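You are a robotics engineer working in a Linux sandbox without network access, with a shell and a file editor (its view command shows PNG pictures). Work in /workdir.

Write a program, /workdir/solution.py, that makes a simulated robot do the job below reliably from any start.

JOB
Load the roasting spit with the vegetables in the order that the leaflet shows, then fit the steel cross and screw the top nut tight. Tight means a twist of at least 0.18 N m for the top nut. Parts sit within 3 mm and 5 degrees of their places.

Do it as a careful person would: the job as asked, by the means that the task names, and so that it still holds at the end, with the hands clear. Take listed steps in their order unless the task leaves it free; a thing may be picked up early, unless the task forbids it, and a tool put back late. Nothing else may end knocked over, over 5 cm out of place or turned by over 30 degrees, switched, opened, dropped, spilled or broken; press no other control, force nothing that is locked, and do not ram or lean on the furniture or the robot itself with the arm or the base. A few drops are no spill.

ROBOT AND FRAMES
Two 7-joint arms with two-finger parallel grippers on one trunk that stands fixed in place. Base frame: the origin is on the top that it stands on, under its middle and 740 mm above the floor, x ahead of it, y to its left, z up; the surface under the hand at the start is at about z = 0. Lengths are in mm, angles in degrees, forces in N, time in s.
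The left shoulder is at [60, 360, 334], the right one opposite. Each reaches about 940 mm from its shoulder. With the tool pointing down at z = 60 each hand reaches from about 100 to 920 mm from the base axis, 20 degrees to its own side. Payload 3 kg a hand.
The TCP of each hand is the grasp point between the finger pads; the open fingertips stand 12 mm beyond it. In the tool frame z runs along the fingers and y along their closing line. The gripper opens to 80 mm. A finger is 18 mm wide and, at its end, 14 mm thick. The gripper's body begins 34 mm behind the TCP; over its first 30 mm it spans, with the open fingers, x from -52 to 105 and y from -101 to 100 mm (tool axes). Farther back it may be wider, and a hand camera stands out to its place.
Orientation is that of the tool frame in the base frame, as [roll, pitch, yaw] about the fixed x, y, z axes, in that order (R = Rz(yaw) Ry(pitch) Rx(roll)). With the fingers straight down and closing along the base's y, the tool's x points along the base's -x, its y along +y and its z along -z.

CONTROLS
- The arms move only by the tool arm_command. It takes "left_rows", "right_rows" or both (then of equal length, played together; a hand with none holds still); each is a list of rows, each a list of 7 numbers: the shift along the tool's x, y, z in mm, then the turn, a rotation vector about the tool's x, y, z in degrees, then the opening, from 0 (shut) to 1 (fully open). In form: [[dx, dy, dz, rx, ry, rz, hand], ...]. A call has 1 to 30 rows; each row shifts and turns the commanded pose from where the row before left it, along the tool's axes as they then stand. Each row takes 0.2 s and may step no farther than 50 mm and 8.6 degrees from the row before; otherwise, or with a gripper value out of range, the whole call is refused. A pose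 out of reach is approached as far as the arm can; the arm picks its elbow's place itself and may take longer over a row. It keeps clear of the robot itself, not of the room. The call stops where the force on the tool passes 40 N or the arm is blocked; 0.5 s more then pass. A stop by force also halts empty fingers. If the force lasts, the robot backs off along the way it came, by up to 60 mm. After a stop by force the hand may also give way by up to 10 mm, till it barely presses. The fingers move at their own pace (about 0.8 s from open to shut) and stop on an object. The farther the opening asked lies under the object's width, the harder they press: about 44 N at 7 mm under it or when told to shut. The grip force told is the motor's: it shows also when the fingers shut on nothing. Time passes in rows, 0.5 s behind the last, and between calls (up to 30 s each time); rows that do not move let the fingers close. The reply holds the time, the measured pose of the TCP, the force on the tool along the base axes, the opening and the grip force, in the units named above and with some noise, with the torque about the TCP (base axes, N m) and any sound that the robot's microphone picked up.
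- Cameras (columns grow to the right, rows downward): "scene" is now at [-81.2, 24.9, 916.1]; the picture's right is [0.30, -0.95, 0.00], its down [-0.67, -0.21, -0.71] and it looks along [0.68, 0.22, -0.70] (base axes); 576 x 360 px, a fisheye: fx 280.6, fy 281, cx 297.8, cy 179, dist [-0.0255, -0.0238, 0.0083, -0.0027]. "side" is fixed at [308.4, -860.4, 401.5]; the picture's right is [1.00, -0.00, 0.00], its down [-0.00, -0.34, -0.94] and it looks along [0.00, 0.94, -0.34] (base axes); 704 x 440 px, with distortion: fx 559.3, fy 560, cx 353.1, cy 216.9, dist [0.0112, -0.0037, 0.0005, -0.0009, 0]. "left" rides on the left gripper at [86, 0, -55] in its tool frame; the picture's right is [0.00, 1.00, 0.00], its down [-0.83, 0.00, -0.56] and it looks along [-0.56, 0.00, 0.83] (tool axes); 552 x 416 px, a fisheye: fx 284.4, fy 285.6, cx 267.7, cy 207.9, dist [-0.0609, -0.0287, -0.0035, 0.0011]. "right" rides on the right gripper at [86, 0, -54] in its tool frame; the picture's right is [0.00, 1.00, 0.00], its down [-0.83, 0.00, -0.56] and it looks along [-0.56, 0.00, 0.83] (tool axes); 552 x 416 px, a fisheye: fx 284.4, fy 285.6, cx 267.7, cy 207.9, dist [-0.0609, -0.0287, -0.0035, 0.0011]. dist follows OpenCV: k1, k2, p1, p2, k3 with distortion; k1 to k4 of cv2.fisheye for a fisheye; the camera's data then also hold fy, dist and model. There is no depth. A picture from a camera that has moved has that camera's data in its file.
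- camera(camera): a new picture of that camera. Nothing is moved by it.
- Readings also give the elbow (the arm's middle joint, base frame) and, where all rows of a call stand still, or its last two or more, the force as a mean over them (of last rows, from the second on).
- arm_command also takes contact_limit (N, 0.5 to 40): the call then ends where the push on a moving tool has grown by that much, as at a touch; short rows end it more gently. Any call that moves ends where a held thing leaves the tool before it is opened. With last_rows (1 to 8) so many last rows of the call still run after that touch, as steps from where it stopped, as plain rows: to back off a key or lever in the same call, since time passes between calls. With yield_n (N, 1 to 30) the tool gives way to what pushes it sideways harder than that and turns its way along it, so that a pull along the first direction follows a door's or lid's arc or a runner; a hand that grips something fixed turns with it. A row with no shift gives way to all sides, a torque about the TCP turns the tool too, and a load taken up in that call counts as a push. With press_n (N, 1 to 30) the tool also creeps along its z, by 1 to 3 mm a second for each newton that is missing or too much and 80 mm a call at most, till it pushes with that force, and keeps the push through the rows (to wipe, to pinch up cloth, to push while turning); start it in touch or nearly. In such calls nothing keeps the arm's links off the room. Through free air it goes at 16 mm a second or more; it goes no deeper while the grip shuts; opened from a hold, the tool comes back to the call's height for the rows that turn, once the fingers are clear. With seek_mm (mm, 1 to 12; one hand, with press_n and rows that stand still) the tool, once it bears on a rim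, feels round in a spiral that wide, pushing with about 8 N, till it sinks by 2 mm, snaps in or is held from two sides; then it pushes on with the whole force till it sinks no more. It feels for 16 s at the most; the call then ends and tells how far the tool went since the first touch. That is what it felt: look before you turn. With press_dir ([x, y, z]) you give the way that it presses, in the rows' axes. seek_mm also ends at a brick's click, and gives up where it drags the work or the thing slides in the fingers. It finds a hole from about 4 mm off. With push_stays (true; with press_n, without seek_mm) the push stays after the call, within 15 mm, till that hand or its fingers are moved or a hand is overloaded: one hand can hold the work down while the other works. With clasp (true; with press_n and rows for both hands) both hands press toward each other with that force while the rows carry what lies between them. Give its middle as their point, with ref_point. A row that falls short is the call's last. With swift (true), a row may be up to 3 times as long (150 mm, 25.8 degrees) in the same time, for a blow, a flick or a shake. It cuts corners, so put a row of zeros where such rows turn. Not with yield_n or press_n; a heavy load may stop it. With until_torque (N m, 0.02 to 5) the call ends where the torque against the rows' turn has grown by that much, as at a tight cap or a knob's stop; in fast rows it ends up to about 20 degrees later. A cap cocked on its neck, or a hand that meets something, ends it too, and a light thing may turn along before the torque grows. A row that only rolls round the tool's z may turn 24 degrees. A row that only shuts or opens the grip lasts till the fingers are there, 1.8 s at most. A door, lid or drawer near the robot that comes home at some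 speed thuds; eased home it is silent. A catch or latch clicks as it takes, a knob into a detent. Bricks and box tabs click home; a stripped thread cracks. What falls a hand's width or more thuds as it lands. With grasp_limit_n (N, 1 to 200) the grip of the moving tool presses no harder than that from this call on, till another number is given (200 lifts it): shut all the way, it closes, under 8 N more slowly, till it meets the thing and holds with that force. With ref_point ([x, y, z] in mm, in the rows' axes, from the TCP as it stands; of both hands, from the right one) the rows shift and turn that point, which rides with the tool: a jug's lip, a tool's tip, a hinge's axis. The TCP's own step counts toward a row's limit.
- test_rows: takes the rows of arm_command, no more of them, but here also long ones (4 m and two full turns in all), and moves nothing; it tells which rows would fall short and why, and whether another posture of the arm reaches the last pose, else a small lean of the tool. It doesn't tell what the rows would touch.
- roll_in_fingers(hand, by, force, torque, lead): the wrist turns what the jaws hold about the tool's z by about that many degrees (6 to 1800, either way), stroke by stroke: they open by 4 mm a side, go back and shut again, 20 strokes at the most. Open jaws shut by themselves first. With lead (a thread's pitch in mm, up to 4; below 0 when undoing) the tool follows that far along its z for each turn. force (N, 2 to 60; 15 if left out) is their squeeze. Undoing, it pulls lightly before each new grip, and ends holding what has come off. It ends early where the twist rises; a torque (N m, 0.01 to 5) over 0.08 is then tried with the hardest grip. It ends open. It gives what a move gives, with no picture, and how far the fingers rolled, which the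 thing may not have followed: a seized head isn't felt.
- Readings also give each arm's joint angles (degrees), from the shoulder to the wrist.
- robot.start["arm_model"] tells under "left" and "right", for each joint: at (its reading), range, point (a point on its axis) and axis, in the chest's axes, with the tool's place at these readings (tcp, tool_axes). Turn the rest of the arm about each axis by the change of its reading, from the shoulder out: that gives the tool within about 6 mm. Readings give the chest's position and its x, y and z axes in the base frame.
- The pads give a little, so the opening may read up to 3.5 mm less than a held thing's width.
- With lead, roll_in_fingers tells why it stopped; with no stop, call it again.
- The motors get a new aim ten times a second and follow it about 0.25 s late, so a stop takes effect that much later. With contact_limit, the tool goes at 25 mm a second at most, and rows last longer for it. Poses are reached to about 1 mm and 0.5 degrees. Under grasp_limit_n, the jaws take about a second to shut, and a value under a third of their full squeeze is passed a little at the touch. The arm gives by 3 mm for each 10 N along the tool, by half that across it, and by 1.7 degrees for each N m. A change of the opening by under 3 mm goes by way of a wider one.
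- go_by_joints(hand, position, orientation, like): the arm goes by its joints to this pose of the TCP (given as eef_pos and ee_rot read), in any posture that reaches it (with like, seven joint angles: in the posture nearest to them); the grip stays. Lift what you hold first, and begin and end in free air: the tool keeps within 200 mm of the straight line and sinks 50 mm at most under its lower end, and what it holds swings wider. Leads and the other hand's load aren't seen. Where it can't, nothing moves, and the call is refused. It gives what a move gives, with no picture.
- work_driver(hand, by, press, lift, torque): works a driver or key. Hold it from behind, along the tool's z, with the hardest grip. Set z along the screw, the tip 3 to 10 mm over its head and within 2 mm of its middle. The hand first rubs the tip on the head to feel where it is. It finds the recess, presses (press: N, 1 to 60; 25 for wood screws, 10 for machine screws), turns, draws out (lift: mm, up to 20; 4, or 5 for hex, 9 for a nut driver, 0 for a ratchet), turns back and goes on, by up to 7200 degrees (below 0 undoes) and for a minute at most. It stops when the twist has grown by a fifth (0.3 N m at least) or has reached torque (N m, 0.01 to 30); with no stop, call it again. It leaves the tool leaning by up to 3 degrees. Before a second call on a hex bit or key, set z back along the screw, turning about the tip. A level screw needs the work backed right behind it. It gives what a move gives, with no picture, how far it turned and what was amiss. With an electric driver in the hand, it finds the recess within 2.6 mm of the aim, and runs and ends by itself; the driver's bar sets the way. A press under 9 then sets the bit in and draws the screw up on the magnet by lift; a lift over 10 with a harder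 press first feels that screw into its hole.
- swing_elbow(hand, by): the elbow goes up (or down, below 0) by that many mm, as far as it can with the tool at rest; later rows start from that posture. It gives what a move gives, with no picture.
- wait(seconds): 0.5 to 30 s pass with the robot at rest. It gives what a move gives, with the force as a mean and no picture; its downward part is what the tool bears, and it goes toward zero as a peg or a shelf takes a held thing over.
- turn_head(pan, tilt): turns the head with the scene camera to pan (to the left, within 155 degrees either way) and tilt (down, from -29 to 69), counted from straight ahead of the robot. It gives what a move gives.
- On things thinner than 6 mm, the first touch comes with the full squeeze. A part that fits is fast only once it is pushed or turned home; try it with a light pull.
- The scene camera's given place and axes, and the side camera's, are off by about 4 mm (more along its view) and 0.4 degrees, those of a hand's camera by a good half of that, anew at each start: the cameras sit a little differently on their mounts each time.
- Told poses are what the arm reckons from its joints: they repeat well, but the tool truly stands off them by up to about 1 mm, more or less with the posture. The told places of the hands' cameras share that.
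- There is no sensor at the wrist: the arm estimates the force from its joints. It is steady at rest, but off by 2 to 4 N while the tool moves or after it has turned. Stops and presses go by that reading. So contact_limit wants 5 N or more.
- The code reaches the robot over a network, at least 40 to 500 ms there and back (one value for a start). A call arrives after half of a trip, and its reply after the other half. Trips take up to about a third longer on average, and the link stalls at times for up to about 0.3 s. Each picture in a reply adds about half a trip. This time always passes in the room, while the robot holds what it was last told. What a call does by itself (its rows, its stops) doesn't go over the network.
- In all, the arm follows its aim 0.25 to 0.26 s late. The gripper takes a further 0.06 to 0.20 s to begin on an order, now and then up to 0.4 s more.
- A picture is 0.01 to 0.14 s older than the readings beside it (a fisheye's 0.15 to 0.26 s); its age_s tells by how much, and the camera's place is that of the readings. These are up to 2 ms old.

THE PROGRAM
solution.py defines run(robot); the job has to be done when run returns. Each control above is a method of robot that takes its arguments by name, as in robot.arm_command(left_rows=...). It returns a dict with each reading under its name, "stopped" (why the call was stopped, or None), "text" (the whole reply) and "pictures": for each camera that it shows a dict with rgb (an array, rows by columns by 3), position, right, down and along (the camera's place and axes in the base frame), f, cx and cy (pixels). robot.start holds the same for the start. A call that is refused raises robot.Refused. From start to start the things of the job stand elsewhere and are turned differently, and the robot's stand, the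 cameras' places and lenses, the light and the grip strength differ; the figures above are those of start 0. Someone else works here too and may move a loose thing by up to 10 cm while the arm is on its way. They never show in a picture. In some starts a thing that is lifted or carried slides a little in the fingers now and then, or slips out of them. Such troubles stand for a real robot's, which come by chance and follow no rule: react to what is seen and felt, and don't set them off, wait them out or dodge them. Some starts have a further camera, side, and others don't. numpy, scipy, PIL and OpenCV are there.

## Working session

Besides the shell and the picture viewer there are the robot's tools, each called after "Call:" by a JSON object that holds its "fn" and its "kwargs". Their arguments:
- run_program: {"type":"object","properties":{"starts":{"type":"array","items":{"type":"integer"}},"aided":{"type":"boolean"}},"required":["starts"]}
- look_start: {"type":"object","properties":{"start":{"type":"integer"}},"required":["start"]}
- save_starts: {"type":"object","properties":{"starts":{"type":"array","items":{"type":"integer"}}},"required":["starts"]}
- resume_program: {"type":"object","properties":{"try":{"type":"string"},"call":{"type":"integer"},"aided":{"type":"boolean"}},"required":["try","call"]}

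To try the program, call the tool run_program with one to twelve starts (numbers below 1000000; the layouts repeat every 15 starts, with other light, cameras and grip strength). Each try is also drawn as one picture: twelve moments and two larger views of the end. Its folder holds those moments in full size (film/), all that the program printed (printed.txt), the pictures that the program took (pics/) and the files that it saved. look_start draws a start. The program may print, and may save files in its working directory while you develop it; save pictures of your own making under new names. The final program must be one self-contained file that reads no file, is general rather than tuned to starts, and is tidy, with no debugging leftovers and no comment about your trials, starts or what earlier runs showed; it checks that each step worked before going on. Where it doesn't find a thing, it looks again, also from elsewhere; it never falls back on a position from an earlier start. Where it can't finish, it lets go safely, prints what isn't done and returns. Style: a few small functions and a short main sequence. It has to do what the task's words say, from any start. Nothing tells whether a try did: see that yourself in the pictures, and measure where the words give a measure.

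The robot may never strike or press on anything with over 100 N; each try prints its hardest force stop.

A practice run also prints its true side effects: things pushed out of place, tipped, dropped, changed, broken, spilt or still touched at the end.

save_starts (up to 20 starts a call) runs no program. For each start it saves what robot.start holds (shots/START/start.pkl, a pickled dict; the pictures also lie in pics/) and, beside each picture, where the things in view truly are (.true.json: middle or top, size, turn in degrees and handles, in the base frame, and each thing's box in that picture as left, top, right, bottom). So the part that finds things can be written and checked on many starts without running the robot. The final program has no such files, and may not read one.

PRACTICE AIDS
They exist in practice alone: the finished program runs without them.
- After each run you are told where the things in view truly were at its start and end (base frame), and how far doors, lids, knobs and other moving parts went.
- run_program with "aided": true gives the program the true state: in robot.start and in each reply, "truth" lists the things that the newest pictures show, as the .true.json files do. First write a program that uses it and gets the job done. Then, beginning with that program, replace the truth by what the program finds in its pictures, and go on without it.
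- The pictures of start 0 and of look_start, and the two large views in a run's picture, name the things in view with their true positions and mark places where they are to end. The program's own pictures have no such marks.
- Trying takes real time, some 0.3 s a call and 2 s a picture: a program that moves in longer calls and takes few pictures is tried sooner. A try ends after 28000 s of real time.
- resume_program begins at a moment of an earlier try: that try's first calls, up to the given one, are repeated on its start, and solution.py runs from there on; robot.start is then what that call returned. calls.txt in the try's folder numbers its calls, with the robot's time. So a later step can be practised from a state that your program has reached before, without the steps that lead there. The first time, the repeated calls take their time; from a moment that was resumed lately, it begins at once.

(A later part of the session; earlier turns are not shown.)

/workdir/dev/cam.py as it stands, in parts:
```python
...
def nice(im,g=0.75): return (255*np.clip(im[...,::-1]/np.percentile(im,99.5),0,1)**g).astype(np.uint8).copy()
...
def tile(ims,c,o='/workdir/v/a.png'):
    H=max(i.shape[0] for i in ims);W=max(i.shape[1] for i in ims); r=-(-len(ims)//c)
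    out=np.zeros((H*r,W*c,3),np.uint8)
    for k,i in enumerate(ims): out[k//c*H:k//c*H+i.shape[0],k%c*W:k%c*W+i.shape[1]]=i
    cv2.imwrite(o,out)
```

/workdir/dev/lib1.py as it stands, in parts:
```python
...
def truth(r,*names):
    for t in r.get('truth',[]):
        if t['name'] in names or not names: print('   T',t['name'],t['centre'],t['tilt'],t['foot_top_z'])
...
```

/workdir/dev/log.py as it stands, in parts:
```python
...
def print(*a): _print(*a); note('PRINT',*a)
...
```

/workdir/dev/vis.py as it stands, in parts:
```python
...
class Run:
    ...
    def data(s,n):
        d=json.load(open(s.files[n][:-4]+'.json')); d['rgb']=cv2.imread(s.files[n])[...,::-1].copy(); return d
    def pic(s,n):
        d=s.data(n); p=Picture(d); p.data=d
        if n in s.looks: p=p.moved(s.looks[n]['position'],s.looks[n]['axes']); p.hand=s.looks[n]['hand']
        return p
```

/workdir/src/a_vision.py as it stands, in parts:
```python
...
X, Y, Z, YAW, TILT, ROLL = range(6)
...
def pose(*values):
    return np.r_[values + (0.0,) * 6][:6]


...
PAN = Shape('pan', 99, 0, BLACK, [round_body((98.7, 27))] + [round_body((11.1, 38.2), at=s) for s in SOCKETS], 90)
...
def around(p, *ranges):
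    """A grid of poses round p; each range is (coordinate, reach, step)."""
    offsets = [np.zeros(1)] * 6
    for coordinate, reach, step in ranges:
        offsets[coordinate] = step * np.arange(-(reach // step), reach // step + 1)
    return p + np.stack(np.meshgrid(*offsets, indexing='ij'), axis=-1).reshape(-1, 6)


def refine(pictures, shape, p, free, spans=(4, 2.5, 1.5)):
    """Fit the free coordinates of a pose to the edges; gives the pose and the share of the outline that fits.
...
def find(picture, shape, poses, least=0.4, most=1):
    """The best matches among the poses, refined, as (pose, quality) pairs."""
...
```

View /workdir/v/a.png

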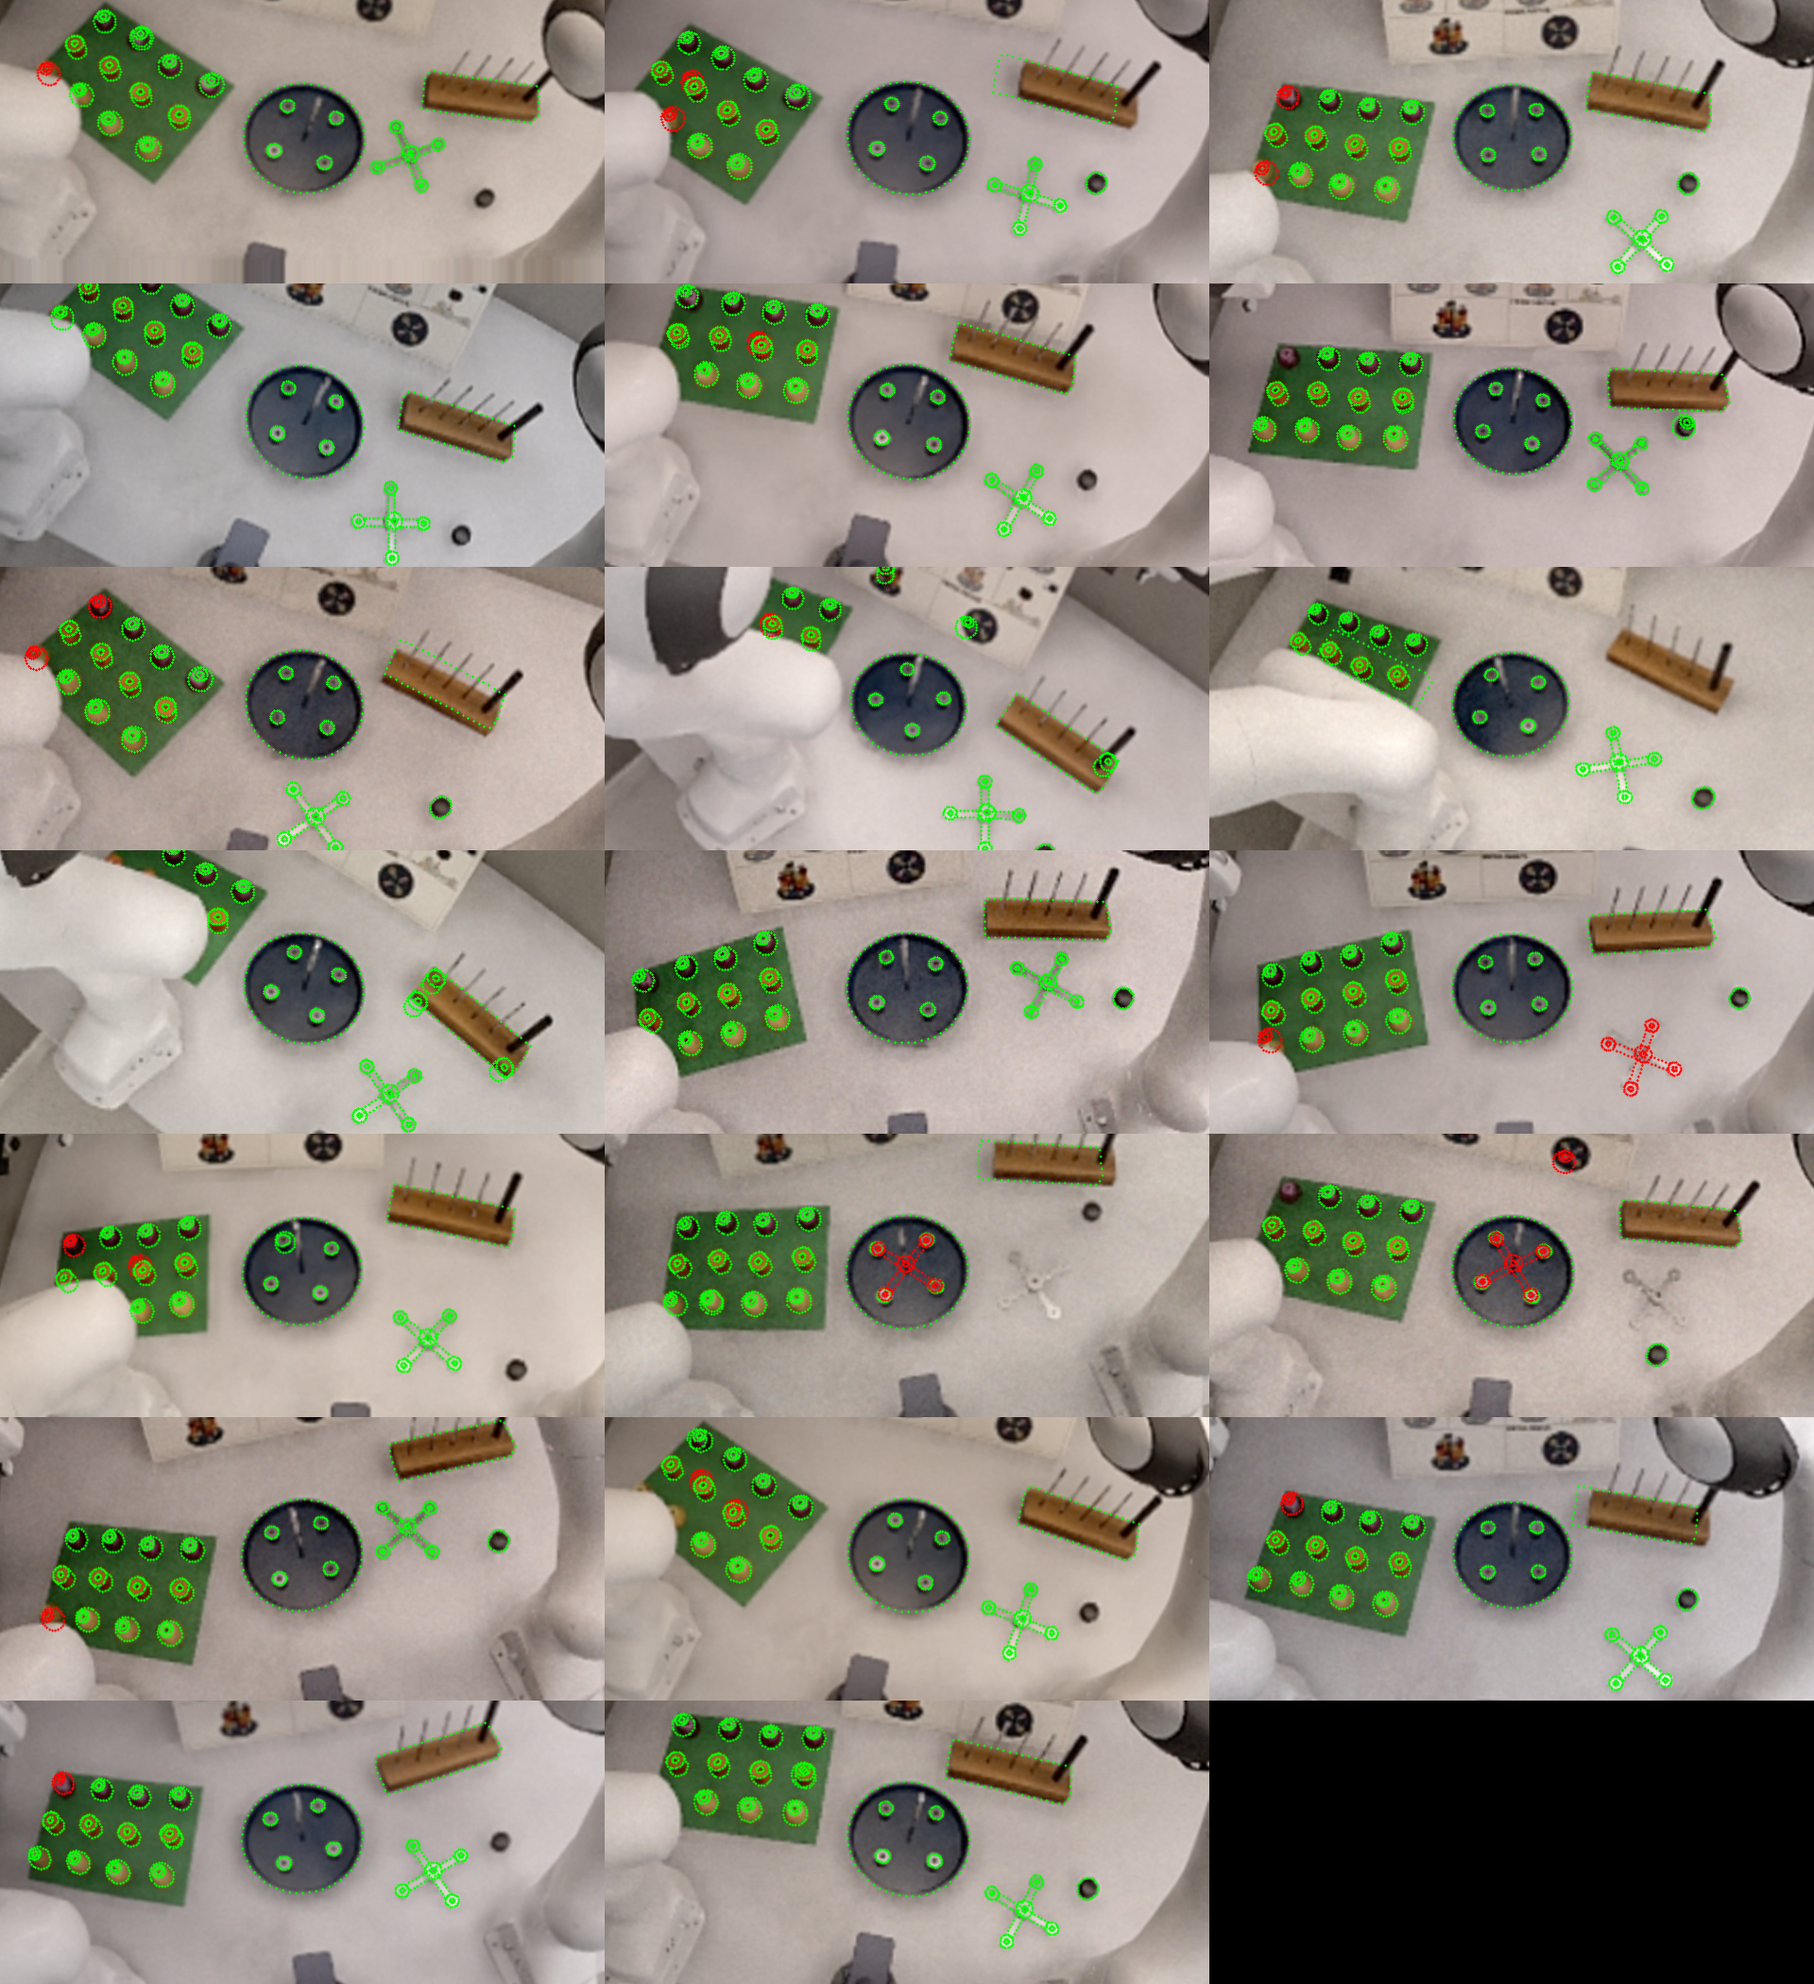

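```bash
cd /workdir && cat src/a_vision.py
```

```text
"""Load the roasting spit as its leaflet shows, fit the steel cross and tighten the top nut.

A pose is [x, y, z, yaw, tilt, roll] in mm and degrees: of a thing's middle, or of a hand's TCP.
A hand with all angles at 0 points down, its camera looking along +x; a tilt below 0 brings the camera on top.
"""
import copy
import itertools
from dataclasses import dataclass

import cv2
import numpy as np
from scipy.spatial.transform import Rotation

X, Y, Z, YAW, TILT, ROLL = range(6)
SAFE = 225  # a TCP at this height clears everything on the table


# ---------------------------------------------------------------- geometry and shapes

def pose(*values):
    return np.r_[values + (0.0,) * 6][:6]


def axes(p):
    return Rotation.from_euler('ZYX', p[..., 3:6] * [1, -1, 1], degrees=True).as_matrix()


def placed(points, p):
    """Points of a thing at one pose, or at each of several."""
    return np.asarray(points, float) @ np.swapaxes(axes(p), -1, -2) + p[..., None, :3]


def polar(radius, angle):
    return radius * np.array([np.cos(np.radians(angle)), np.sin(np.radians(angle))])


def round_body(*profile, at=(0, 0)):
    """Points of a body of revolution whose profile is given as (radius, z) pairs."""
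    return np.array([[*(at + polar(r, a)), z] for r, z in profile for a in range(0, 360, 6)])


def block(length, width, *heights):
    return np.array(list(itertools.product((-length / 2, length / 2), (-width / 2, width / 2), heights)))


@dataclass(eq=False)
class Shape:
    name: str
    radius: float
    height: float
    colour: tuple       # lowest and highest hue, saturation and brightness
    pieces: list        # convex clouds of points whose outlines show as edges
    period: float = 0   # the turn after which it looks the same again; 0 if round


def vegetable(name, radius, flat, height, colour):
    profile = [(np.sqrt(radius ** 2 - (radius ** 2 - flat ** 2) * t * t), t * height / 2) for t in np.linspace(-1, 1, 13)]
    return Shape(name, radius, height, colour, [round_body(*profile), round_body(profile[-1]), round_body((5.5, height / 2))])


BLACK = (-90, 0, 0), (270, 1, 0.4)
STEEL = (-90, 0, 0.1), (270, 0.25, 9)
SOCKETS = [polar(58, a) for a in (45, 135, 225, 315)]
POTATO = vegetable('potato', 19.5, 11, 38, ((36, 0.3, 0.1), (65, 1, 9)))
CARROT = vegetable('carrot', 16.5, 16, 28, ((5, 0.6, 0.1), (35, 1, 9)))
ONION = vegetable('onion', 20, 11.5, 34, ((-60, 0.18, 0.05), (3, 1, 9)))
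PAN = Shape('pan', 99, 0, BLACK, [round_body((98.7, 27))] + [round_body((11.1, 38.2), at=s) for s in SOCKETS], 90)
RACK = Shape('rack', 30, 34, ((20, 0.45, 0.1), (40, 1, 9)), [block(220, 60, -17, 17)], 180)
SLEEVE = Shape('sleeve', 9, 135, BLACK, [round_body((9, -67.5), (9, 67.5))])
SKEWER = Shape('skewer', 3, 150, STEEL, [round_body((2, -75), (3, -73), (3, 71), (1, 75))])
CROSS = Shape('cross', 14, 19, STEEL, [round_body((14, 9.5)), round_body((4.4, 9.5))]
              + [round_body((r, -2.5), at=s) for s in SOCKETS for r in (11, 3.6)]
              + [placed(block(96, 12, -3.5), pose(0, 0, 0, a)) for a in (45, 135)], 90)
NUT = Shape('nut', 17, 20, BLACK, [round_body((16.5, -4), (16.5, 10))])


# ---------------------------------------------------------------- seeing

class Picture:
    """A white-balanced fisheye picture with the strength and direction of its edges."""

    def __init__(self, data):
        self.position = np.array(data['position'], float)
        self.axes = Rotation.from_matrix(np.transpose([data['right'], data['down'], data['along']])).as_matrix()
        self.focal, self.centre = np.array([data['f'], data['fy']]), np.array([data['cx'], data['cy']])
        self.lens = [*data['dist'][::-1], 1]
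        rgb = cv2.GaussianBlur(np.float32(data['rgb']), (0, 0), 0.8)
        grey = rgb.min(axis=2)
        rgb /= np.median(rgb[grey >= np.percentile(grey, 85)], axis=0)
        self.hsv = cv2.cvtColor(rgb, cv2.COLOR_RGB2HSV)
        self.hsv[..., 0] = (self.hsv[..., 0] + 90) % 360 - 90
        down, right = np.gradient(rgb, axis=(0, 1))
        self.edges = ((right + 1j * down) ** 2).sum(axis=2)
        self.noise = 10 * np.median(abs(self.edges))
        self.grain = np.pad((self.edges / (abs(self.edges) + self.noise))[1:-1, 1:-1], 1)

    def moved(self, position, camera_axes):
        other = copy.copy(self)
        other.position, other.axes = position, camera_axes
        return other

    def corrected(self, error):
        """The same picture with its camera shifted and turned along its own axes."""
        return self.moved(self.position + self.axes @ error[:3], self.axes @ axes(error)) if error.any() else self

    def project(self, points):
        """Pixels of points, as complex numbers: column + 1j * row."""
        x, y, z = np.moveaxis(np.float32((points - self.position) @ self.axes), -1, 0)
        off_axis = np.hypot(x, y) + 1e-6
        angle = np.minimum(np.arctan2(off_axis, z), 1.3)
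        scale = angle * np.polyval(self.lens, angle ** 2) / off_axis
        return x * scale * self.focal[0] + self.centre[0] + 1j * (y * scale * self.focal[1] + self.centre[1])

    def outline(self, shape, p):
        """Points along the outlines of a shape and a step further along each, in the shape's own axes."""
        points, further = [], []
        for piece in shape.pieces:
            pixels = self.project(placed(piece, p))
            hull = cv2.convexHull(np.float32(np.c_[pixels.real, pixels.imag]), returnPoints=False).ravel()
            hull = np.r_[hull, hull[0]]
            run = np.r_[0, np.cumsum(abs(np.diff(pixels[hull])))]
            stations = np.linspace(0, run[-1], int(4 * run[-1] ** 0.5) + 1, endpoint=False)
            for out, step in (points, 0), (further, 0.3):
                out.append(np.transpose([np.interp(stations + step, run, c) for c in piece[hull].T]))
        return np.concatenate(points), np.concatenate(further)

    def trace(self, outline, p):
        """Pixels and normals of an outline."""
        pixels, further = (self.project(placed(points, p)) for points in outline)
        return pixels, 1j * np.exp(1j * np.angle(further - pixels))

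    def match(self, shape, poses):
        """How well the edges follow the shape's outline at each pose: 1 fully, 0 by chance."""
        cells = np.rint((poses - np.median(poses, axis=0)) / [150, 150, 150, 30, 30, 30]) @ 40.0 ** np.arange(6)
        scores = np.zeros(len(poses))
        for cell in np.unique(cells):
            alike = poses[cells == cell]
            outline = [points[::len(points) // 120 + 1] for points in self.outline(shape, alike.mean(axis=0))]
            pixels, normals = self.trace(outline, alike)
            scores[cells == cell] = (lookup(self.grain, pixels) * normals.conj() ** 2).real.mean(axis=1)
        return scores

    def nearest_edges(self, pixels, normals, span):
        """The strongest edge within span pixels along each normal, and its weight."""
        steps = np.arange(-span, span + 0.05, 0.1)
        probes = pixels[:, None] + normals[:, None] * steps
        edges = cv2.remap(np.dstack([self.edges.real, self.edges.imag]), np.float32(probes.real), np.float32(probes.imag), cv2.INTER_CUBIC)
        strength = np.maximum((edges @ [1, 1j] * normals[:, None].conj() ** 2).real, 0)
        best, peak = steps[strength.argmax(axis=1)], strength.max(axis=1)
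        return pixels + normals * best, peak / (peak + self.noise) * (abs(best) < span - 0.05)

    def coloured(self, shape, points):
        """The share of the shape's colour round each point."""
        return lookup(cv2.blur(cv2.inRange(self.hsv, *shape.colour) / 255, (7, 7)), self.project(points))


def lookup(image, pixels):
    rows, columns = image.shape
    return image[np.clip(np.rint(pixels.imag), 0, rows - 1).astype(int), np.clip(np.rint(pixels.real), 0, columns - 1).astype(int)]


def around(p, *ranges):
    """A grid of poses round p; each range is (coordinate, reach, step)."""
    offsets = [np.zeros(1)] * 6
    for coordinate, reach, step in ranges:
        offsets[coordinate] = step * np.arange(-(reach // step), reach // step + 1)
    return p + np.stack(np.meshgrid(*offsets, indexing='ij'), axis=-1).reshape(-1, 6)


def refine(pictures, shape, p, free, spans=(4, 2.5, 1.5)):
    """Fit the free coordinates of a pose to the edges; gives the pose and the share of the outline that fits.

    Six more coordinates behind the pose stand for an error in the camera's mount."""
    select = np.eye(len(p))[list(free)]
    for span in spans:
        seen = []
        for picture in pictures:
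            outline = picture.outline(shape, p)
            pixels, normals = picture.corrected(p[6:]).trace(outline, p)
            seen.append((picture, outline[0], normals, *picture.nearest_edges(pixels, normals, span)))
        weights = np.concatenate([s[-1] for s in seen])

        def misfit(change):
            trial = p + change @ select
            return np.concatenate([((picture.corrected(trial[6:]).project(placed(points, trial)) - edges) / normals).real
                                   for picture, points, normals, edges, _ in seen])

        change = robust_fit(misfit, weights, len(select))
        quality = np.mean(weights * (abs(misfit(change)) < 1))
        p = p + change @ select
    return p, quality


def robust_fit(misfit, weights, size):
    """The small change that brings most of the misfits to zero."""
    start, change = misfit(np.zeros(size)), np.zeros(size)
    slopes = np.transpose([(misfit(step) - start) / 0.1 for step in 0.1 * np.eye(size)])
    for scale in np.geomspace(3, 0.4, 12):
        trust = weights / (1 + ((start + slopes @ change) / scale) ** 2)
        change = -np.linalg.solve(slopes.T * trust @ slopes + 0.1 * np.eye(size), slopes.T * trust @ start)
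    return change


def find(picture, shape, poses, least=0.4, most=1):
    """The best matches among the poses, refined, as (pose, quality) pairs."""
    poses = poses[picture.coloured(shape, poses[:, :3]) > 0.3]
    scores, found = picture.match(shape, poses) if len(poses) else np.zeros(1), []
    for _ in range(most + 4):
        if scores.max() < 0.15:
            break
        best = poses[scores.argmax()]
        found.append(refine([picture], shape, best, (X, Y, YAW) if shape.period else (X, Y)))
        scores[np.linalg.norm((poses - best)[:, :2], axis=1) < 1.5 * shape.radius] = 0
    return sorted((f for f in found if f[1] > least), key=lambda f: -f[1])[:most]
```

```bash
cd /workdir && cat src/b_hand.py dev/log.py dev/vis.py dev/e8.py dev/t2.py; ls runs; nproc; free -g
```

```text
# ---------------------------------------------------------------- moving

class Setback(Exception):
    """A step did not work."""


class Hand:
    """One arm. It keeps count of its commanded pose, since rows are steps from that pose."""

    DOWN = np.diag([-1.0, 1, -1])
    CAMERA = np.array([-85.7, 0, 55])

    def __init__(self, robot, side):
        self.robot, self.side, self.reply = robot, side, robot.start
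        self.shoulder = np.add(robot.start['chest position'], robot.start['arm_model'][side]['point'][0])
        self.pose = pose()
        self.pose = self.measured()
        self.opening = self.reading('gripper_width')
        self.camera_error = pose()

    def reading(self, name):
        return self.reply[f'{self.side}_{name}']

    def measured(self):
        tool = Rotation.from_euler('xyz', self.reading('ee_rot'), degrees=True) * Rotation.from_matrix(self.DOWN)
        yaw, pitch, roll = tool.as_euler('ZYX', degrees=True)
        return self.unwound(pose(*self.reading('eef_pos'), yaw, -pitch, roll))

    def bearing(self, p):
        return np.angle(complex(*(p[:2] - self.shoulder[:2])), deg=True)

    def unwound(self, p):
        """The same pose with its yaw nearest to the middle of the wrist's range."""
        middle = self.bearing(p) + 45
        return pose(*p[:3], middle + (p[YAW] - middle + 180) % 360 - 180, *p[4:])

    def reaches(self, p):
        """Whether the arm can come down on this pose with its elbow up."""
        up, outward = axes(p)[:, 2], np.r_[polar(1, self.bearing(p)), 0]
        across = outward - up * (up @ outward)
        wrist = p[:3] + 207 * up - 88 * across / np.linalg.norm(across) - self.shoulder
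        return np.hypot(*wrist[:2]) > 222 and np.linalg.norm(wrist) < 690 and abs(p[YAW] - self.bearing(p) - 45) < 136

    def rows(self, way, step, turn):
        """Rows that lead through the poses of the way, on arcs round the shoulder."""
        poses = [self.pose]
        for goal in way:
            start = poses[-1]
            here, there = (complex(*(p[:2] - self.shoulder[:2])) for p in (start, goal))
            length = np.hypot(abs(np.log(there / here)) * max(abs(here), abs(there)), goal[Z] - start[Z])
            count = int(max(length / step, np.linalg.norm((goal - start)[3:]) / turn)) + 1
            for share in np.arange(1, count + 1) / count:
                spot = complex(*self.shoulder[:2]) + here * (there / here) ** share
                poses.append(np.r_[spot.real, spot.imag, (start + (goal - start) * share)[2:]])
        tools = axes(np.array(poses)) @ self.DOWN
        return [[*(before.T @ shift[:3]).tolist(), *Rotation.from_matrix(before.T @ after).as_rotvec(degrees=True).tolist(),
                 min(self.opening / 80, 1.0)] for shift, before, after in zip(np.diff(poses, axis=0), tools, tools[1:])]

    def can_go(self, *way):
        reply = self.robot.test_rows(**{f'{self.side}_rows': self.rows(way, 150, 45)})
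        return 'fall short' not in reply['text']

    def take_reply(self, reply):
        """Bring the counted pose toward the measured one; tells whether the call ran to its end."""
        self.reply = reply
        error = self.measured() - self.pose
        self.pose = self.pose + error * np.where(abs(error) > [2, 2, 2, 1, 1, 1], 1, 0.2)
        return not reply['stopped'] and 'out of reach' not in reply['text']

    def command(self, rows, **options):
        return self.take_reply(self.robot.arm_command(**{f'{self.side}_rows': rows}, **options))

    def try_move(self, *way, step=45, **options):
        rows = self.rows(way + way[-1:], step, 8)
        return all(self.command(rows[i:i + 30], **options) for i in range(0, len(rows), 30))

    def move(self, *way, **options):
        if not self.try_move(*way, **options):
            raise Setback(f'the {self.side} arm stopped short: {self.reply["stopped"] or "out of reach"}')

    def route(self, goal, height=SAFE):
        """Up, across and down."""
        return [pose(*p[:2], max(p[Z], height), *p[3:]) for p in (self.pose, goal)] + [goal]

    def grip(self, opening):
        self.opening = opening
        self.try_move(self.pose)
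        return self.reading('gripper_width')

    def look(self):
        picture = Picture(self.robot.camera(camera=self.side)['pictures'][self.side])
        return picture.moved(placed([self.CAMERA], self.measured())[0], picture.axes).corrected(self.camera_error)

    def view(self, spot, yaw, tilt, height=SAFE):
        """The pose from which the camera has a spot of the table in the clear part of its picture."""
        p = pose(0, 0, height, self.bearing(spot) + yaw, tilt)
        camera = placed([self.CAMERA], p)[0]
        p[:2] = spot[:2] - camera[:2] - polar(camera[Z] * np.tan(np.radians(tilt + 28)), p[YAW])
        return p

    def park(self):
        inward = -20 * np.sign(self.shoulder[Y])
        self.move(*self.route(pose(*(self.shoulder[:2] + polar(340, inward)), 750, inward, 20)))


# ---- development log
import pickle as _pk, time as _tm
np.set_printoptions(precision=1, suppress=True, linewidth=200)
_out=[]
_print=print
def note(*a):
    if not _out: _out.append(open('log.txt','w'))
    _print(*a,file=_out[0],flush=True)
def print(*a): _print(*a); note('PRINT',*a)
class _Robot:
    def __init__(s,r): s.r=r; s.start=r.start; s.Refused=r.Refused; s.n=0; s.log=[]; s.t=_tm.time(); s.truth={}
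    def __getattr__(s,name):
        def call(**kw):
            r=getattr(s.r,name)(**kw); s.n+=1
            s.log.append((s.n,name,kw,{k:v for k,v in r.items() if k!='pictures'}))
            h=kw.get('hand') or ('left' if 'left_rows' in kw else 'right')
            ex=[l for l in r['text'].split('\n') if not any(w in l.split(':')[0] for w in('clock','eef_pos','ee_rot','_force','mean force','_moment','_width','joint angles','_elbow','chest','head pan','allow a turn'))]
            o={k:v for k,v in kw.items() if 'rows' not in k}
            if h+'_eef_pos' in r: note('   #%d %.0fs/%.0f %s %s'%(s.n,r['clock'],_tm.time()-s.t,name[:4],h[0]),o or '',r[h+'_eef_pos'],r[h+'_ee_rot'],'F',r[h+'_force'],'Mz',r[h+'_moment'][2],'w',r[h+'_gripper_width'],r[h+'_grasp_force'],'q',[round(q) for q in r[h+'_joint angles']],*ex)
            else: note('   #%d %s'%(s.n,name),o or h,*(ex if name!='camera' else []))
            return r
        return call
_look=Hand.look
def _logged_look(self):
    p=_look(self); self.robot.log.append((self.robot.n,'look',self.side,dict(position=p.position,axes=p.axes,hand=self.measured(),error=self.camera_error,width=self.reading('gripper_width')))); return p
Hand.look=_logged_look
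_run=run
def run(robot):
    r=_Robot(robot)
    try: _run(r)
    finally: _pk.dump(r.log,open('log.pkl','wb'))
import sys,pickle,glob,time; sys.path.insert(0,'/workdir/dev')
exec(open('/workdir/src/a_vision.py').read())
from cam import nice,tile
from mont import load
from tt import things
np.set_printoptions(precision=2, suppress=True, linewidth=170)
def canvas(d,s=2): return cv2.resize(nice(d['rgb']),None,fx=s,fy=s,interpolation=cv2.INTER_CUBIC)
def draw(im,pic,shape,p,s=2,col=(0,255,0),txt=None):
    px,_=pic.trace(pic.outline(shape,p),p)
    for q in px: cv2.circle(im,(int((q.real+.5)*s),int((q.imag+.5)*s)),1 if s>2 else 0,col,-1)
    if txt: q=px.mean(); cv2.putText(im,txt,(int(q.real*s)+5,int(q.imag*s)),0,.4,(0,255,255),1)
import json,os
class Run:
    def __init__(s,d):
        s.d=d if d.startswith('/') else '/workdir/runs/'+d; s.log=pickle.load(open(s.d+'/log.pkl','rb'))
        fs=sorted([f for f in glob.glob(s.d+'/pics/*.png') if not os.path.basename(f).startswith('000_')],key=lambda f:int(os.path.basename(f).split('_')[0]))
        cams=[l for l in s.log if l[1]=='camera']; assert len(fs)==len(cams),(len(fs),len(cams))
        s.files={l[0]:f for l,f in zip(cams,fs)}; s.truth={l[0]:l[3].get('truth',[]) for l in cams}; s.looks={l[0]:l[3] for l in s.log if l[1]=='look'}; s.ns=list(s.files)
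    def data(s,n):
        d=json.load(open(s.files[n][:-4]+'.json')); d['rgb']=cv2.imread(s.files[n])[...,::-1].copy(); return d
    def pic(s,n):
        d=s.data(n); p=Picture(d); p.data=d
        if n in s.looks: p=p.moved(s.looks[n]['position'],s.looks[n]['axes']); p.hand=s.looks[n]['hand']
        return p
def run(robot):
    L,R=Hand(robot,'left'),Hand(robot,'right')
    L.move(*L.route(pose(420,460,330,15,-25))); R.move(*R.route(pose(420,-300,330,10,-25)))
    robot.turn_head(pan=10,tilt=66); robot.wait(seconds=.5)
    pic=Picture(robot.camera(camera='scene')['pictures']['scene'])
    pan,q=find(pic,PAN,around(pose(300,100,0),(X,210,5),(Y,500,5),(YAW,45,5)))[0]; print(pan,q)
    L.move(pose(350,pan[1]+310,330,0,-25)); L.look(); L.park()
    R.move(pose(350,pan[1]-230,330,0,-25)); R.look()
    for yaw,tilt in(-80,-10),(0,-35),(80,5),(160,-10):
        R.move(R.view(pan,yaw,tilt)); R.look()
from vis import *
ims=[]
for d in sorted(glob.glob('/workdir/runs/008*')):
    r=Run(d); P=[r.pic(n) for n in r.ns[2:]]; T=[t for t in r.truth[5] if t['name']=='spit pan'][0]
    t=time.time()
    p,q=find(P[1],PAN,around(pose(*T['centre'][:2]),(X,120,3),(Y,120,3),(YAW,45,4)))[0]; t=time.time()-t
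    c,q2=refine(P,PAN,np.r_[p,pose()],(0,1,2,3,6,7,8,9,10,11),(9,6,4,2.5,1.5,1.5))
    c2,q3=refine(P,PAN,np.r_[p,pose()],(0,1,3,6,7,8,9,10,11),(9,6,4,2.5,1.5,1.5))
    print(d[-7:],'%.1f %.2f %.2f %.2f'%(t,q,q2,q3),c[:4]-[*T['centre'][:2],0,T['yaw']+90],c[6:],(c2-c)[:2])
    print('       ',*[(refine([x.corrected(c[6:])],PAN,c[:6],(0,1,3))[0]-c[:6])[[0,1]] for x in P])
    np.save(d+'/cal.npy',c)
    ims+=[nice(r.data(n)['rgb'])[::-1,::-1] for n in(7,10)]
tile(ims,4)
002_start0
003_start0
004_start0
005_start0
006_start0
007_start0
008_start1
008_start11
008_start13
008_start14
008_start2
008_start3
008_start4
008_start5
008_start6
008_start7
008_start8
008_start9
2
               total        used        free      shared  buff/cache   available
Mem:               3           0           3           0           0           3
Swap:              0           0           0
```

```bash
cd /workdir && cat > dev/t2.py <<'E'
from vis import *
ims=[]
for d in sorted(glob.glob('/workdir/runs/008*')):
    r=Run(d); P=[r.pic(n) for n in r.ns[2:]]; T=[t for t in r.truth[5] if t['name']=='spit pan'][0]
    t=time.time()
    p,q=find(P[1],PAN,around(pose(*T['centre'][:2]),(X,120,3),(Y,120,3),(YAW,45,4)),least=0.1)[0]; t=time.time()-t
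    c,q2=refine(P,PAN,np.r_[p,pose()],(0,1,2,3,6,7,8,9,10,11),(9,6,4,2.5,1.5,1.5))
    c2,q3=refine(P,PAN,np.r_[p,pose()],(0,1,3,6,7,8,9,10,11),(9,6,4,2.5,1.5,1.5))
    print(d[-7:],'%.1f %.2f %.2f %.2f'%(t,q,q2,q3),c[:4]-[*T['centre'][:2],0,T['yaw']+90],c[6:],(c2-c)[:2])
    np.save(d+'/cal.npy',c)
    ims+=[nice(r.data(n)['rgb'])[::-1,::-1] for n in(7,10)]
tile(ims,4)
E
cd dev && python t2.py; cat cam.py tt.py mont.py | head -80
```

```text
_start1 1.7 0.86 0.90 0.90 [ 0.17  1.05 -0.66 -0.52] [ 0.07  0.44 -0.98  0.14 -0.31 -0.19] [0.08 0.02]
start11 1.9 0.80 0.86 0.86 [-0.21 -0.76 -1.94  0.33] [-1.44 -3.51 -1.64 -0.12 -0.1  -0.34] [0.16 0.11]
start13 1.7 0.53 0.90 0.90 [ 0.56 -0.12 -0.9   0.07] [-2.57 -1.52 -3.97 -0.19 -0.15 -0.22] [0.11 0.05]
start14 1.7 0.63 0.85 0.85 [ 0.37  0.45 -1.81 -0.1 ] [-1.7   1.11  7.01  0.1  -0.5  -0.36] [0.15 0.11]
_start2 1.7 0.40 0.89 0.89 [-0.04 -0.41 -1.84 -0.02] [ 2.2  -0.47 -4.02  0.12 -0.21 -0.36] [0.16 0.03]
_start3 1.7 0.48 0.89 0.88 [ 0.33  0.02 -1.49  0.04] [ 3.74 -2.77 -3.04 -0.15 -0.16 -0.41] [0.11 0.09]
_start4 2.0 0.72 0.89 0.88 [-1.05 -0.02 -1.77  0.28] [-0.76 -2.62  5.3  -0.21  0.07 -0.32] [0.15 0.09]
_start5 2.6 0.92 0.90 0.90 [ 0.18 -0.72 -1.81 -0.5 ] [ 0.61 -1.06  3.19  0.23  0.23 -0.28] [0.16 0.02]
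_start6 2.4 0.89 0.90 0.90 [ 1.04  0.15 -0.52 -0.19] [ 0.73 -0.55 -0.11  0.   -0.2  -0.15] [0.05 0.02]
_start7 2.7 0.94 0.93 0.93 [ 1.21  1.55  1.2  -0.35] [-0.68  0.11  0.4   0.07 -0.13 -0.05] [ 0.23 -0.06]
_start8 1.9 0.38 0.86 0.87 [-1.48  2.41 -2.09 -0.22] [-0.35 -1.9  -4.17  0.11  0.05  0.02] [0.3  0.15]
_start9 2.0 0.88 0.88 0.88 [-0.27  0.2  -0.99 -0.26] [ 1.32 -0.18  3.88 -0.15 -0.07 -0.37] [0.08 0.07]
import numpy as np, pickle, cv2, glob
from scipy.spatial.transform import Rotation as Rot
np.set_printoptions(precision=2, suppress=True, linewidth=160)
class Pic:
    def __init__(s,f,corr=np.zeros(6)):
        s.d=pickle.load(open(f,'rb')) if isinstance(f,str) else {'pic':f}; p=s.p=s.d['pic']; s.rgb=p['rgb']; s.set(corr)
    def set(s,c):
        p=s.p; A=np.array([p['right'],p['down'],p['along']]).T; u,_,v=np.linalg.svd(A); A=u@v
        s.pos=np.array(p['position'])+A@c[:3]; s.A=A@Rot.from_rotvec(c[3:6],degrees=True).as_matrix()
        e=c[6:] if len(c)>6 else np.zeros(5)
        s.f=np.array([p['f']+e[0],p['fy']+e[0]+e[4]]); s.c=np.array([p['cx']+e[1],p['cy']+e[2]]); s.k=np.array(p['dist'],float).copy(); s.k[0]+=e[3]/100
    def proj(s,X):
        v=(np.asarray(X,float)-s.pos)@s.A; r=np.hypot(v[...,0],v[...,1])+1e-9
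        if s.p['model']!='fisheye':
            x=v[...,:2]/v[...,2:]; r2=(x**2).sum(-1,keepdims=True); return x*(1+s.k[0]*r2+s.k[1]*r2**2)*s.f+s.c
        t=np.arctan2(r,v[...,2]); t2=t*t
        td=t*(1+t2*(s.k[0]+t2*(s.k[1]+t2*(s.k[2]+t2*s.k[3]))))
        return v[...,:2]*(td/r)[...,None]*s.f+s.c
    def ray(s,px):
        x=(np.asarray(px,float)-s.c)/s.f; td=np.linalg.norm(x,axis=-1)+1e-9; t=td.copy()
        if s.p['model']!='fisheye':
            x=x/(1+s.k[0]*td**2)[...,None]; v=np.concatenate([x,np.ones_like(x[...,:1])],-1); return v/np.linalg.norm(v,axis=-1,keepdims=True)@s.A.T
        for _ in range(20):
            t2=t*t; t=td/(1+t2*(s.k[0]+t2*(s.k[1]+t2*(s.k[2]+t2*s.k[3]))))
        return np.concatenate([x*(np.sin(t)/td)[...,None],np.cos(t)[...,None]],-1)@s.A.T
    def onz(s,px,z):
        r=s.ray(px); return s.pos+r*((z-s.pos[2])/r[...,2])[...,None]
    def ortho(s,c,half,res,u=(0,-1,0),v=(-1,0,0)):
        g=np.arange(-half,half+res/2,res); X=np.array(c,float)+g[None,:,None]*np.array(u)+g[:,None,None]*np.array(v)
        m=s.proj(X).astype(np.float32); return cv2.remap(s.rgb,m[...,0],m[...,1],cv2.INTER_CUBIC)
def nice(im,g=0.75): return (255*np.clip(im[...,::-1]/np.percentile(im,99.5),0,1)**g).astype(np.uint8).copy()
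def grid(im,half,res,step=10):
    im=im.copy()
    for k in np.arange(-(half//step)*step,half+1e-6,step):
        i=int(round((k+half)/res)); 
        for j in np.arange(-(half//step)*step,half+1e-6,step):
            cv2.circle(im,(i,int(round((j+half)/res))),1,(0,255,0) if k and j else (0,0,255),-1)
    return im
def tile(ims,c,o='/workdir/v/a.png'):
    H=max(i.shape[0] for i in ims);W=max(i.shape[1] for i in ims); r=-(-len(ims)//c)
    out=np.zeros((H*r,W*c,3),np.uint8)
    for k,i in enumerate(ims): out[k//c*H:k//c*H+i.shape[0],k%c*W:k%c*W+i.shape[1]]=i
    cv2.imwrite(o,out)
import json,glob
def things(i):
    out={}
    for f in glob.glob(f'/workdir/shots/{i}/pics/*.true.json'):
        for t in json.load(open(f))['things']:
            out[(t['name'],tuple(t.get('centre',t.get('top',[]))))]=t
    return list(out.values())
if __name__=='__main__':
  for i in range(20):
    print('start',i)
    T=things(i)
    for n in sorted({t['name'] for t in T}):
        L=[t for t in T if t['name']==n]
        print('  ',n,L[0]['size'],[([int(x) for x in t['centre']],t['yaw'],t['tilt']) for t in L], {k for t in L for k in t}-{'name','centre','size','yaw','tilt','foot_top_z','box'} or '')
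import pickle, numpy as np, cv2, json,sys
def load(i): return pickle.load(open(f'/workdir/shots/{i}/start.pkl','rb'))
if __name__=='__main__':
  for cam in ['scene','side']:
    ims=[]
    for i in range(15):
        s=load(i)
        if cam in s['pictures']:
            im=s['pictures'][cam]['rgb'][...,::-1].copy()
        else: im=np.zeros((440,704,3),np.uint8)
        im=cv2.resize(im,(576,360))
        cv2.putText(im,str(i),(5,25),0,0.9,(0,255,255),2)
        ims.append(im)
    cv2.imwrite(f'/workdir/v/m_{cam}.png',np.vstack([np.hstack(ims[r*3:r*3+3]) for r in range(5)]))
  for i in range(20):
    s=load(i); print(i,{c:(p['rgb'].shape[:2],p['f'],p['model'],p['position'].round().tolist()) for c,p in s['pictures'].items() if c!='left'}, s['left_eef_pos'],s['right_eef_pos'],s['head pan, tilt'])
```

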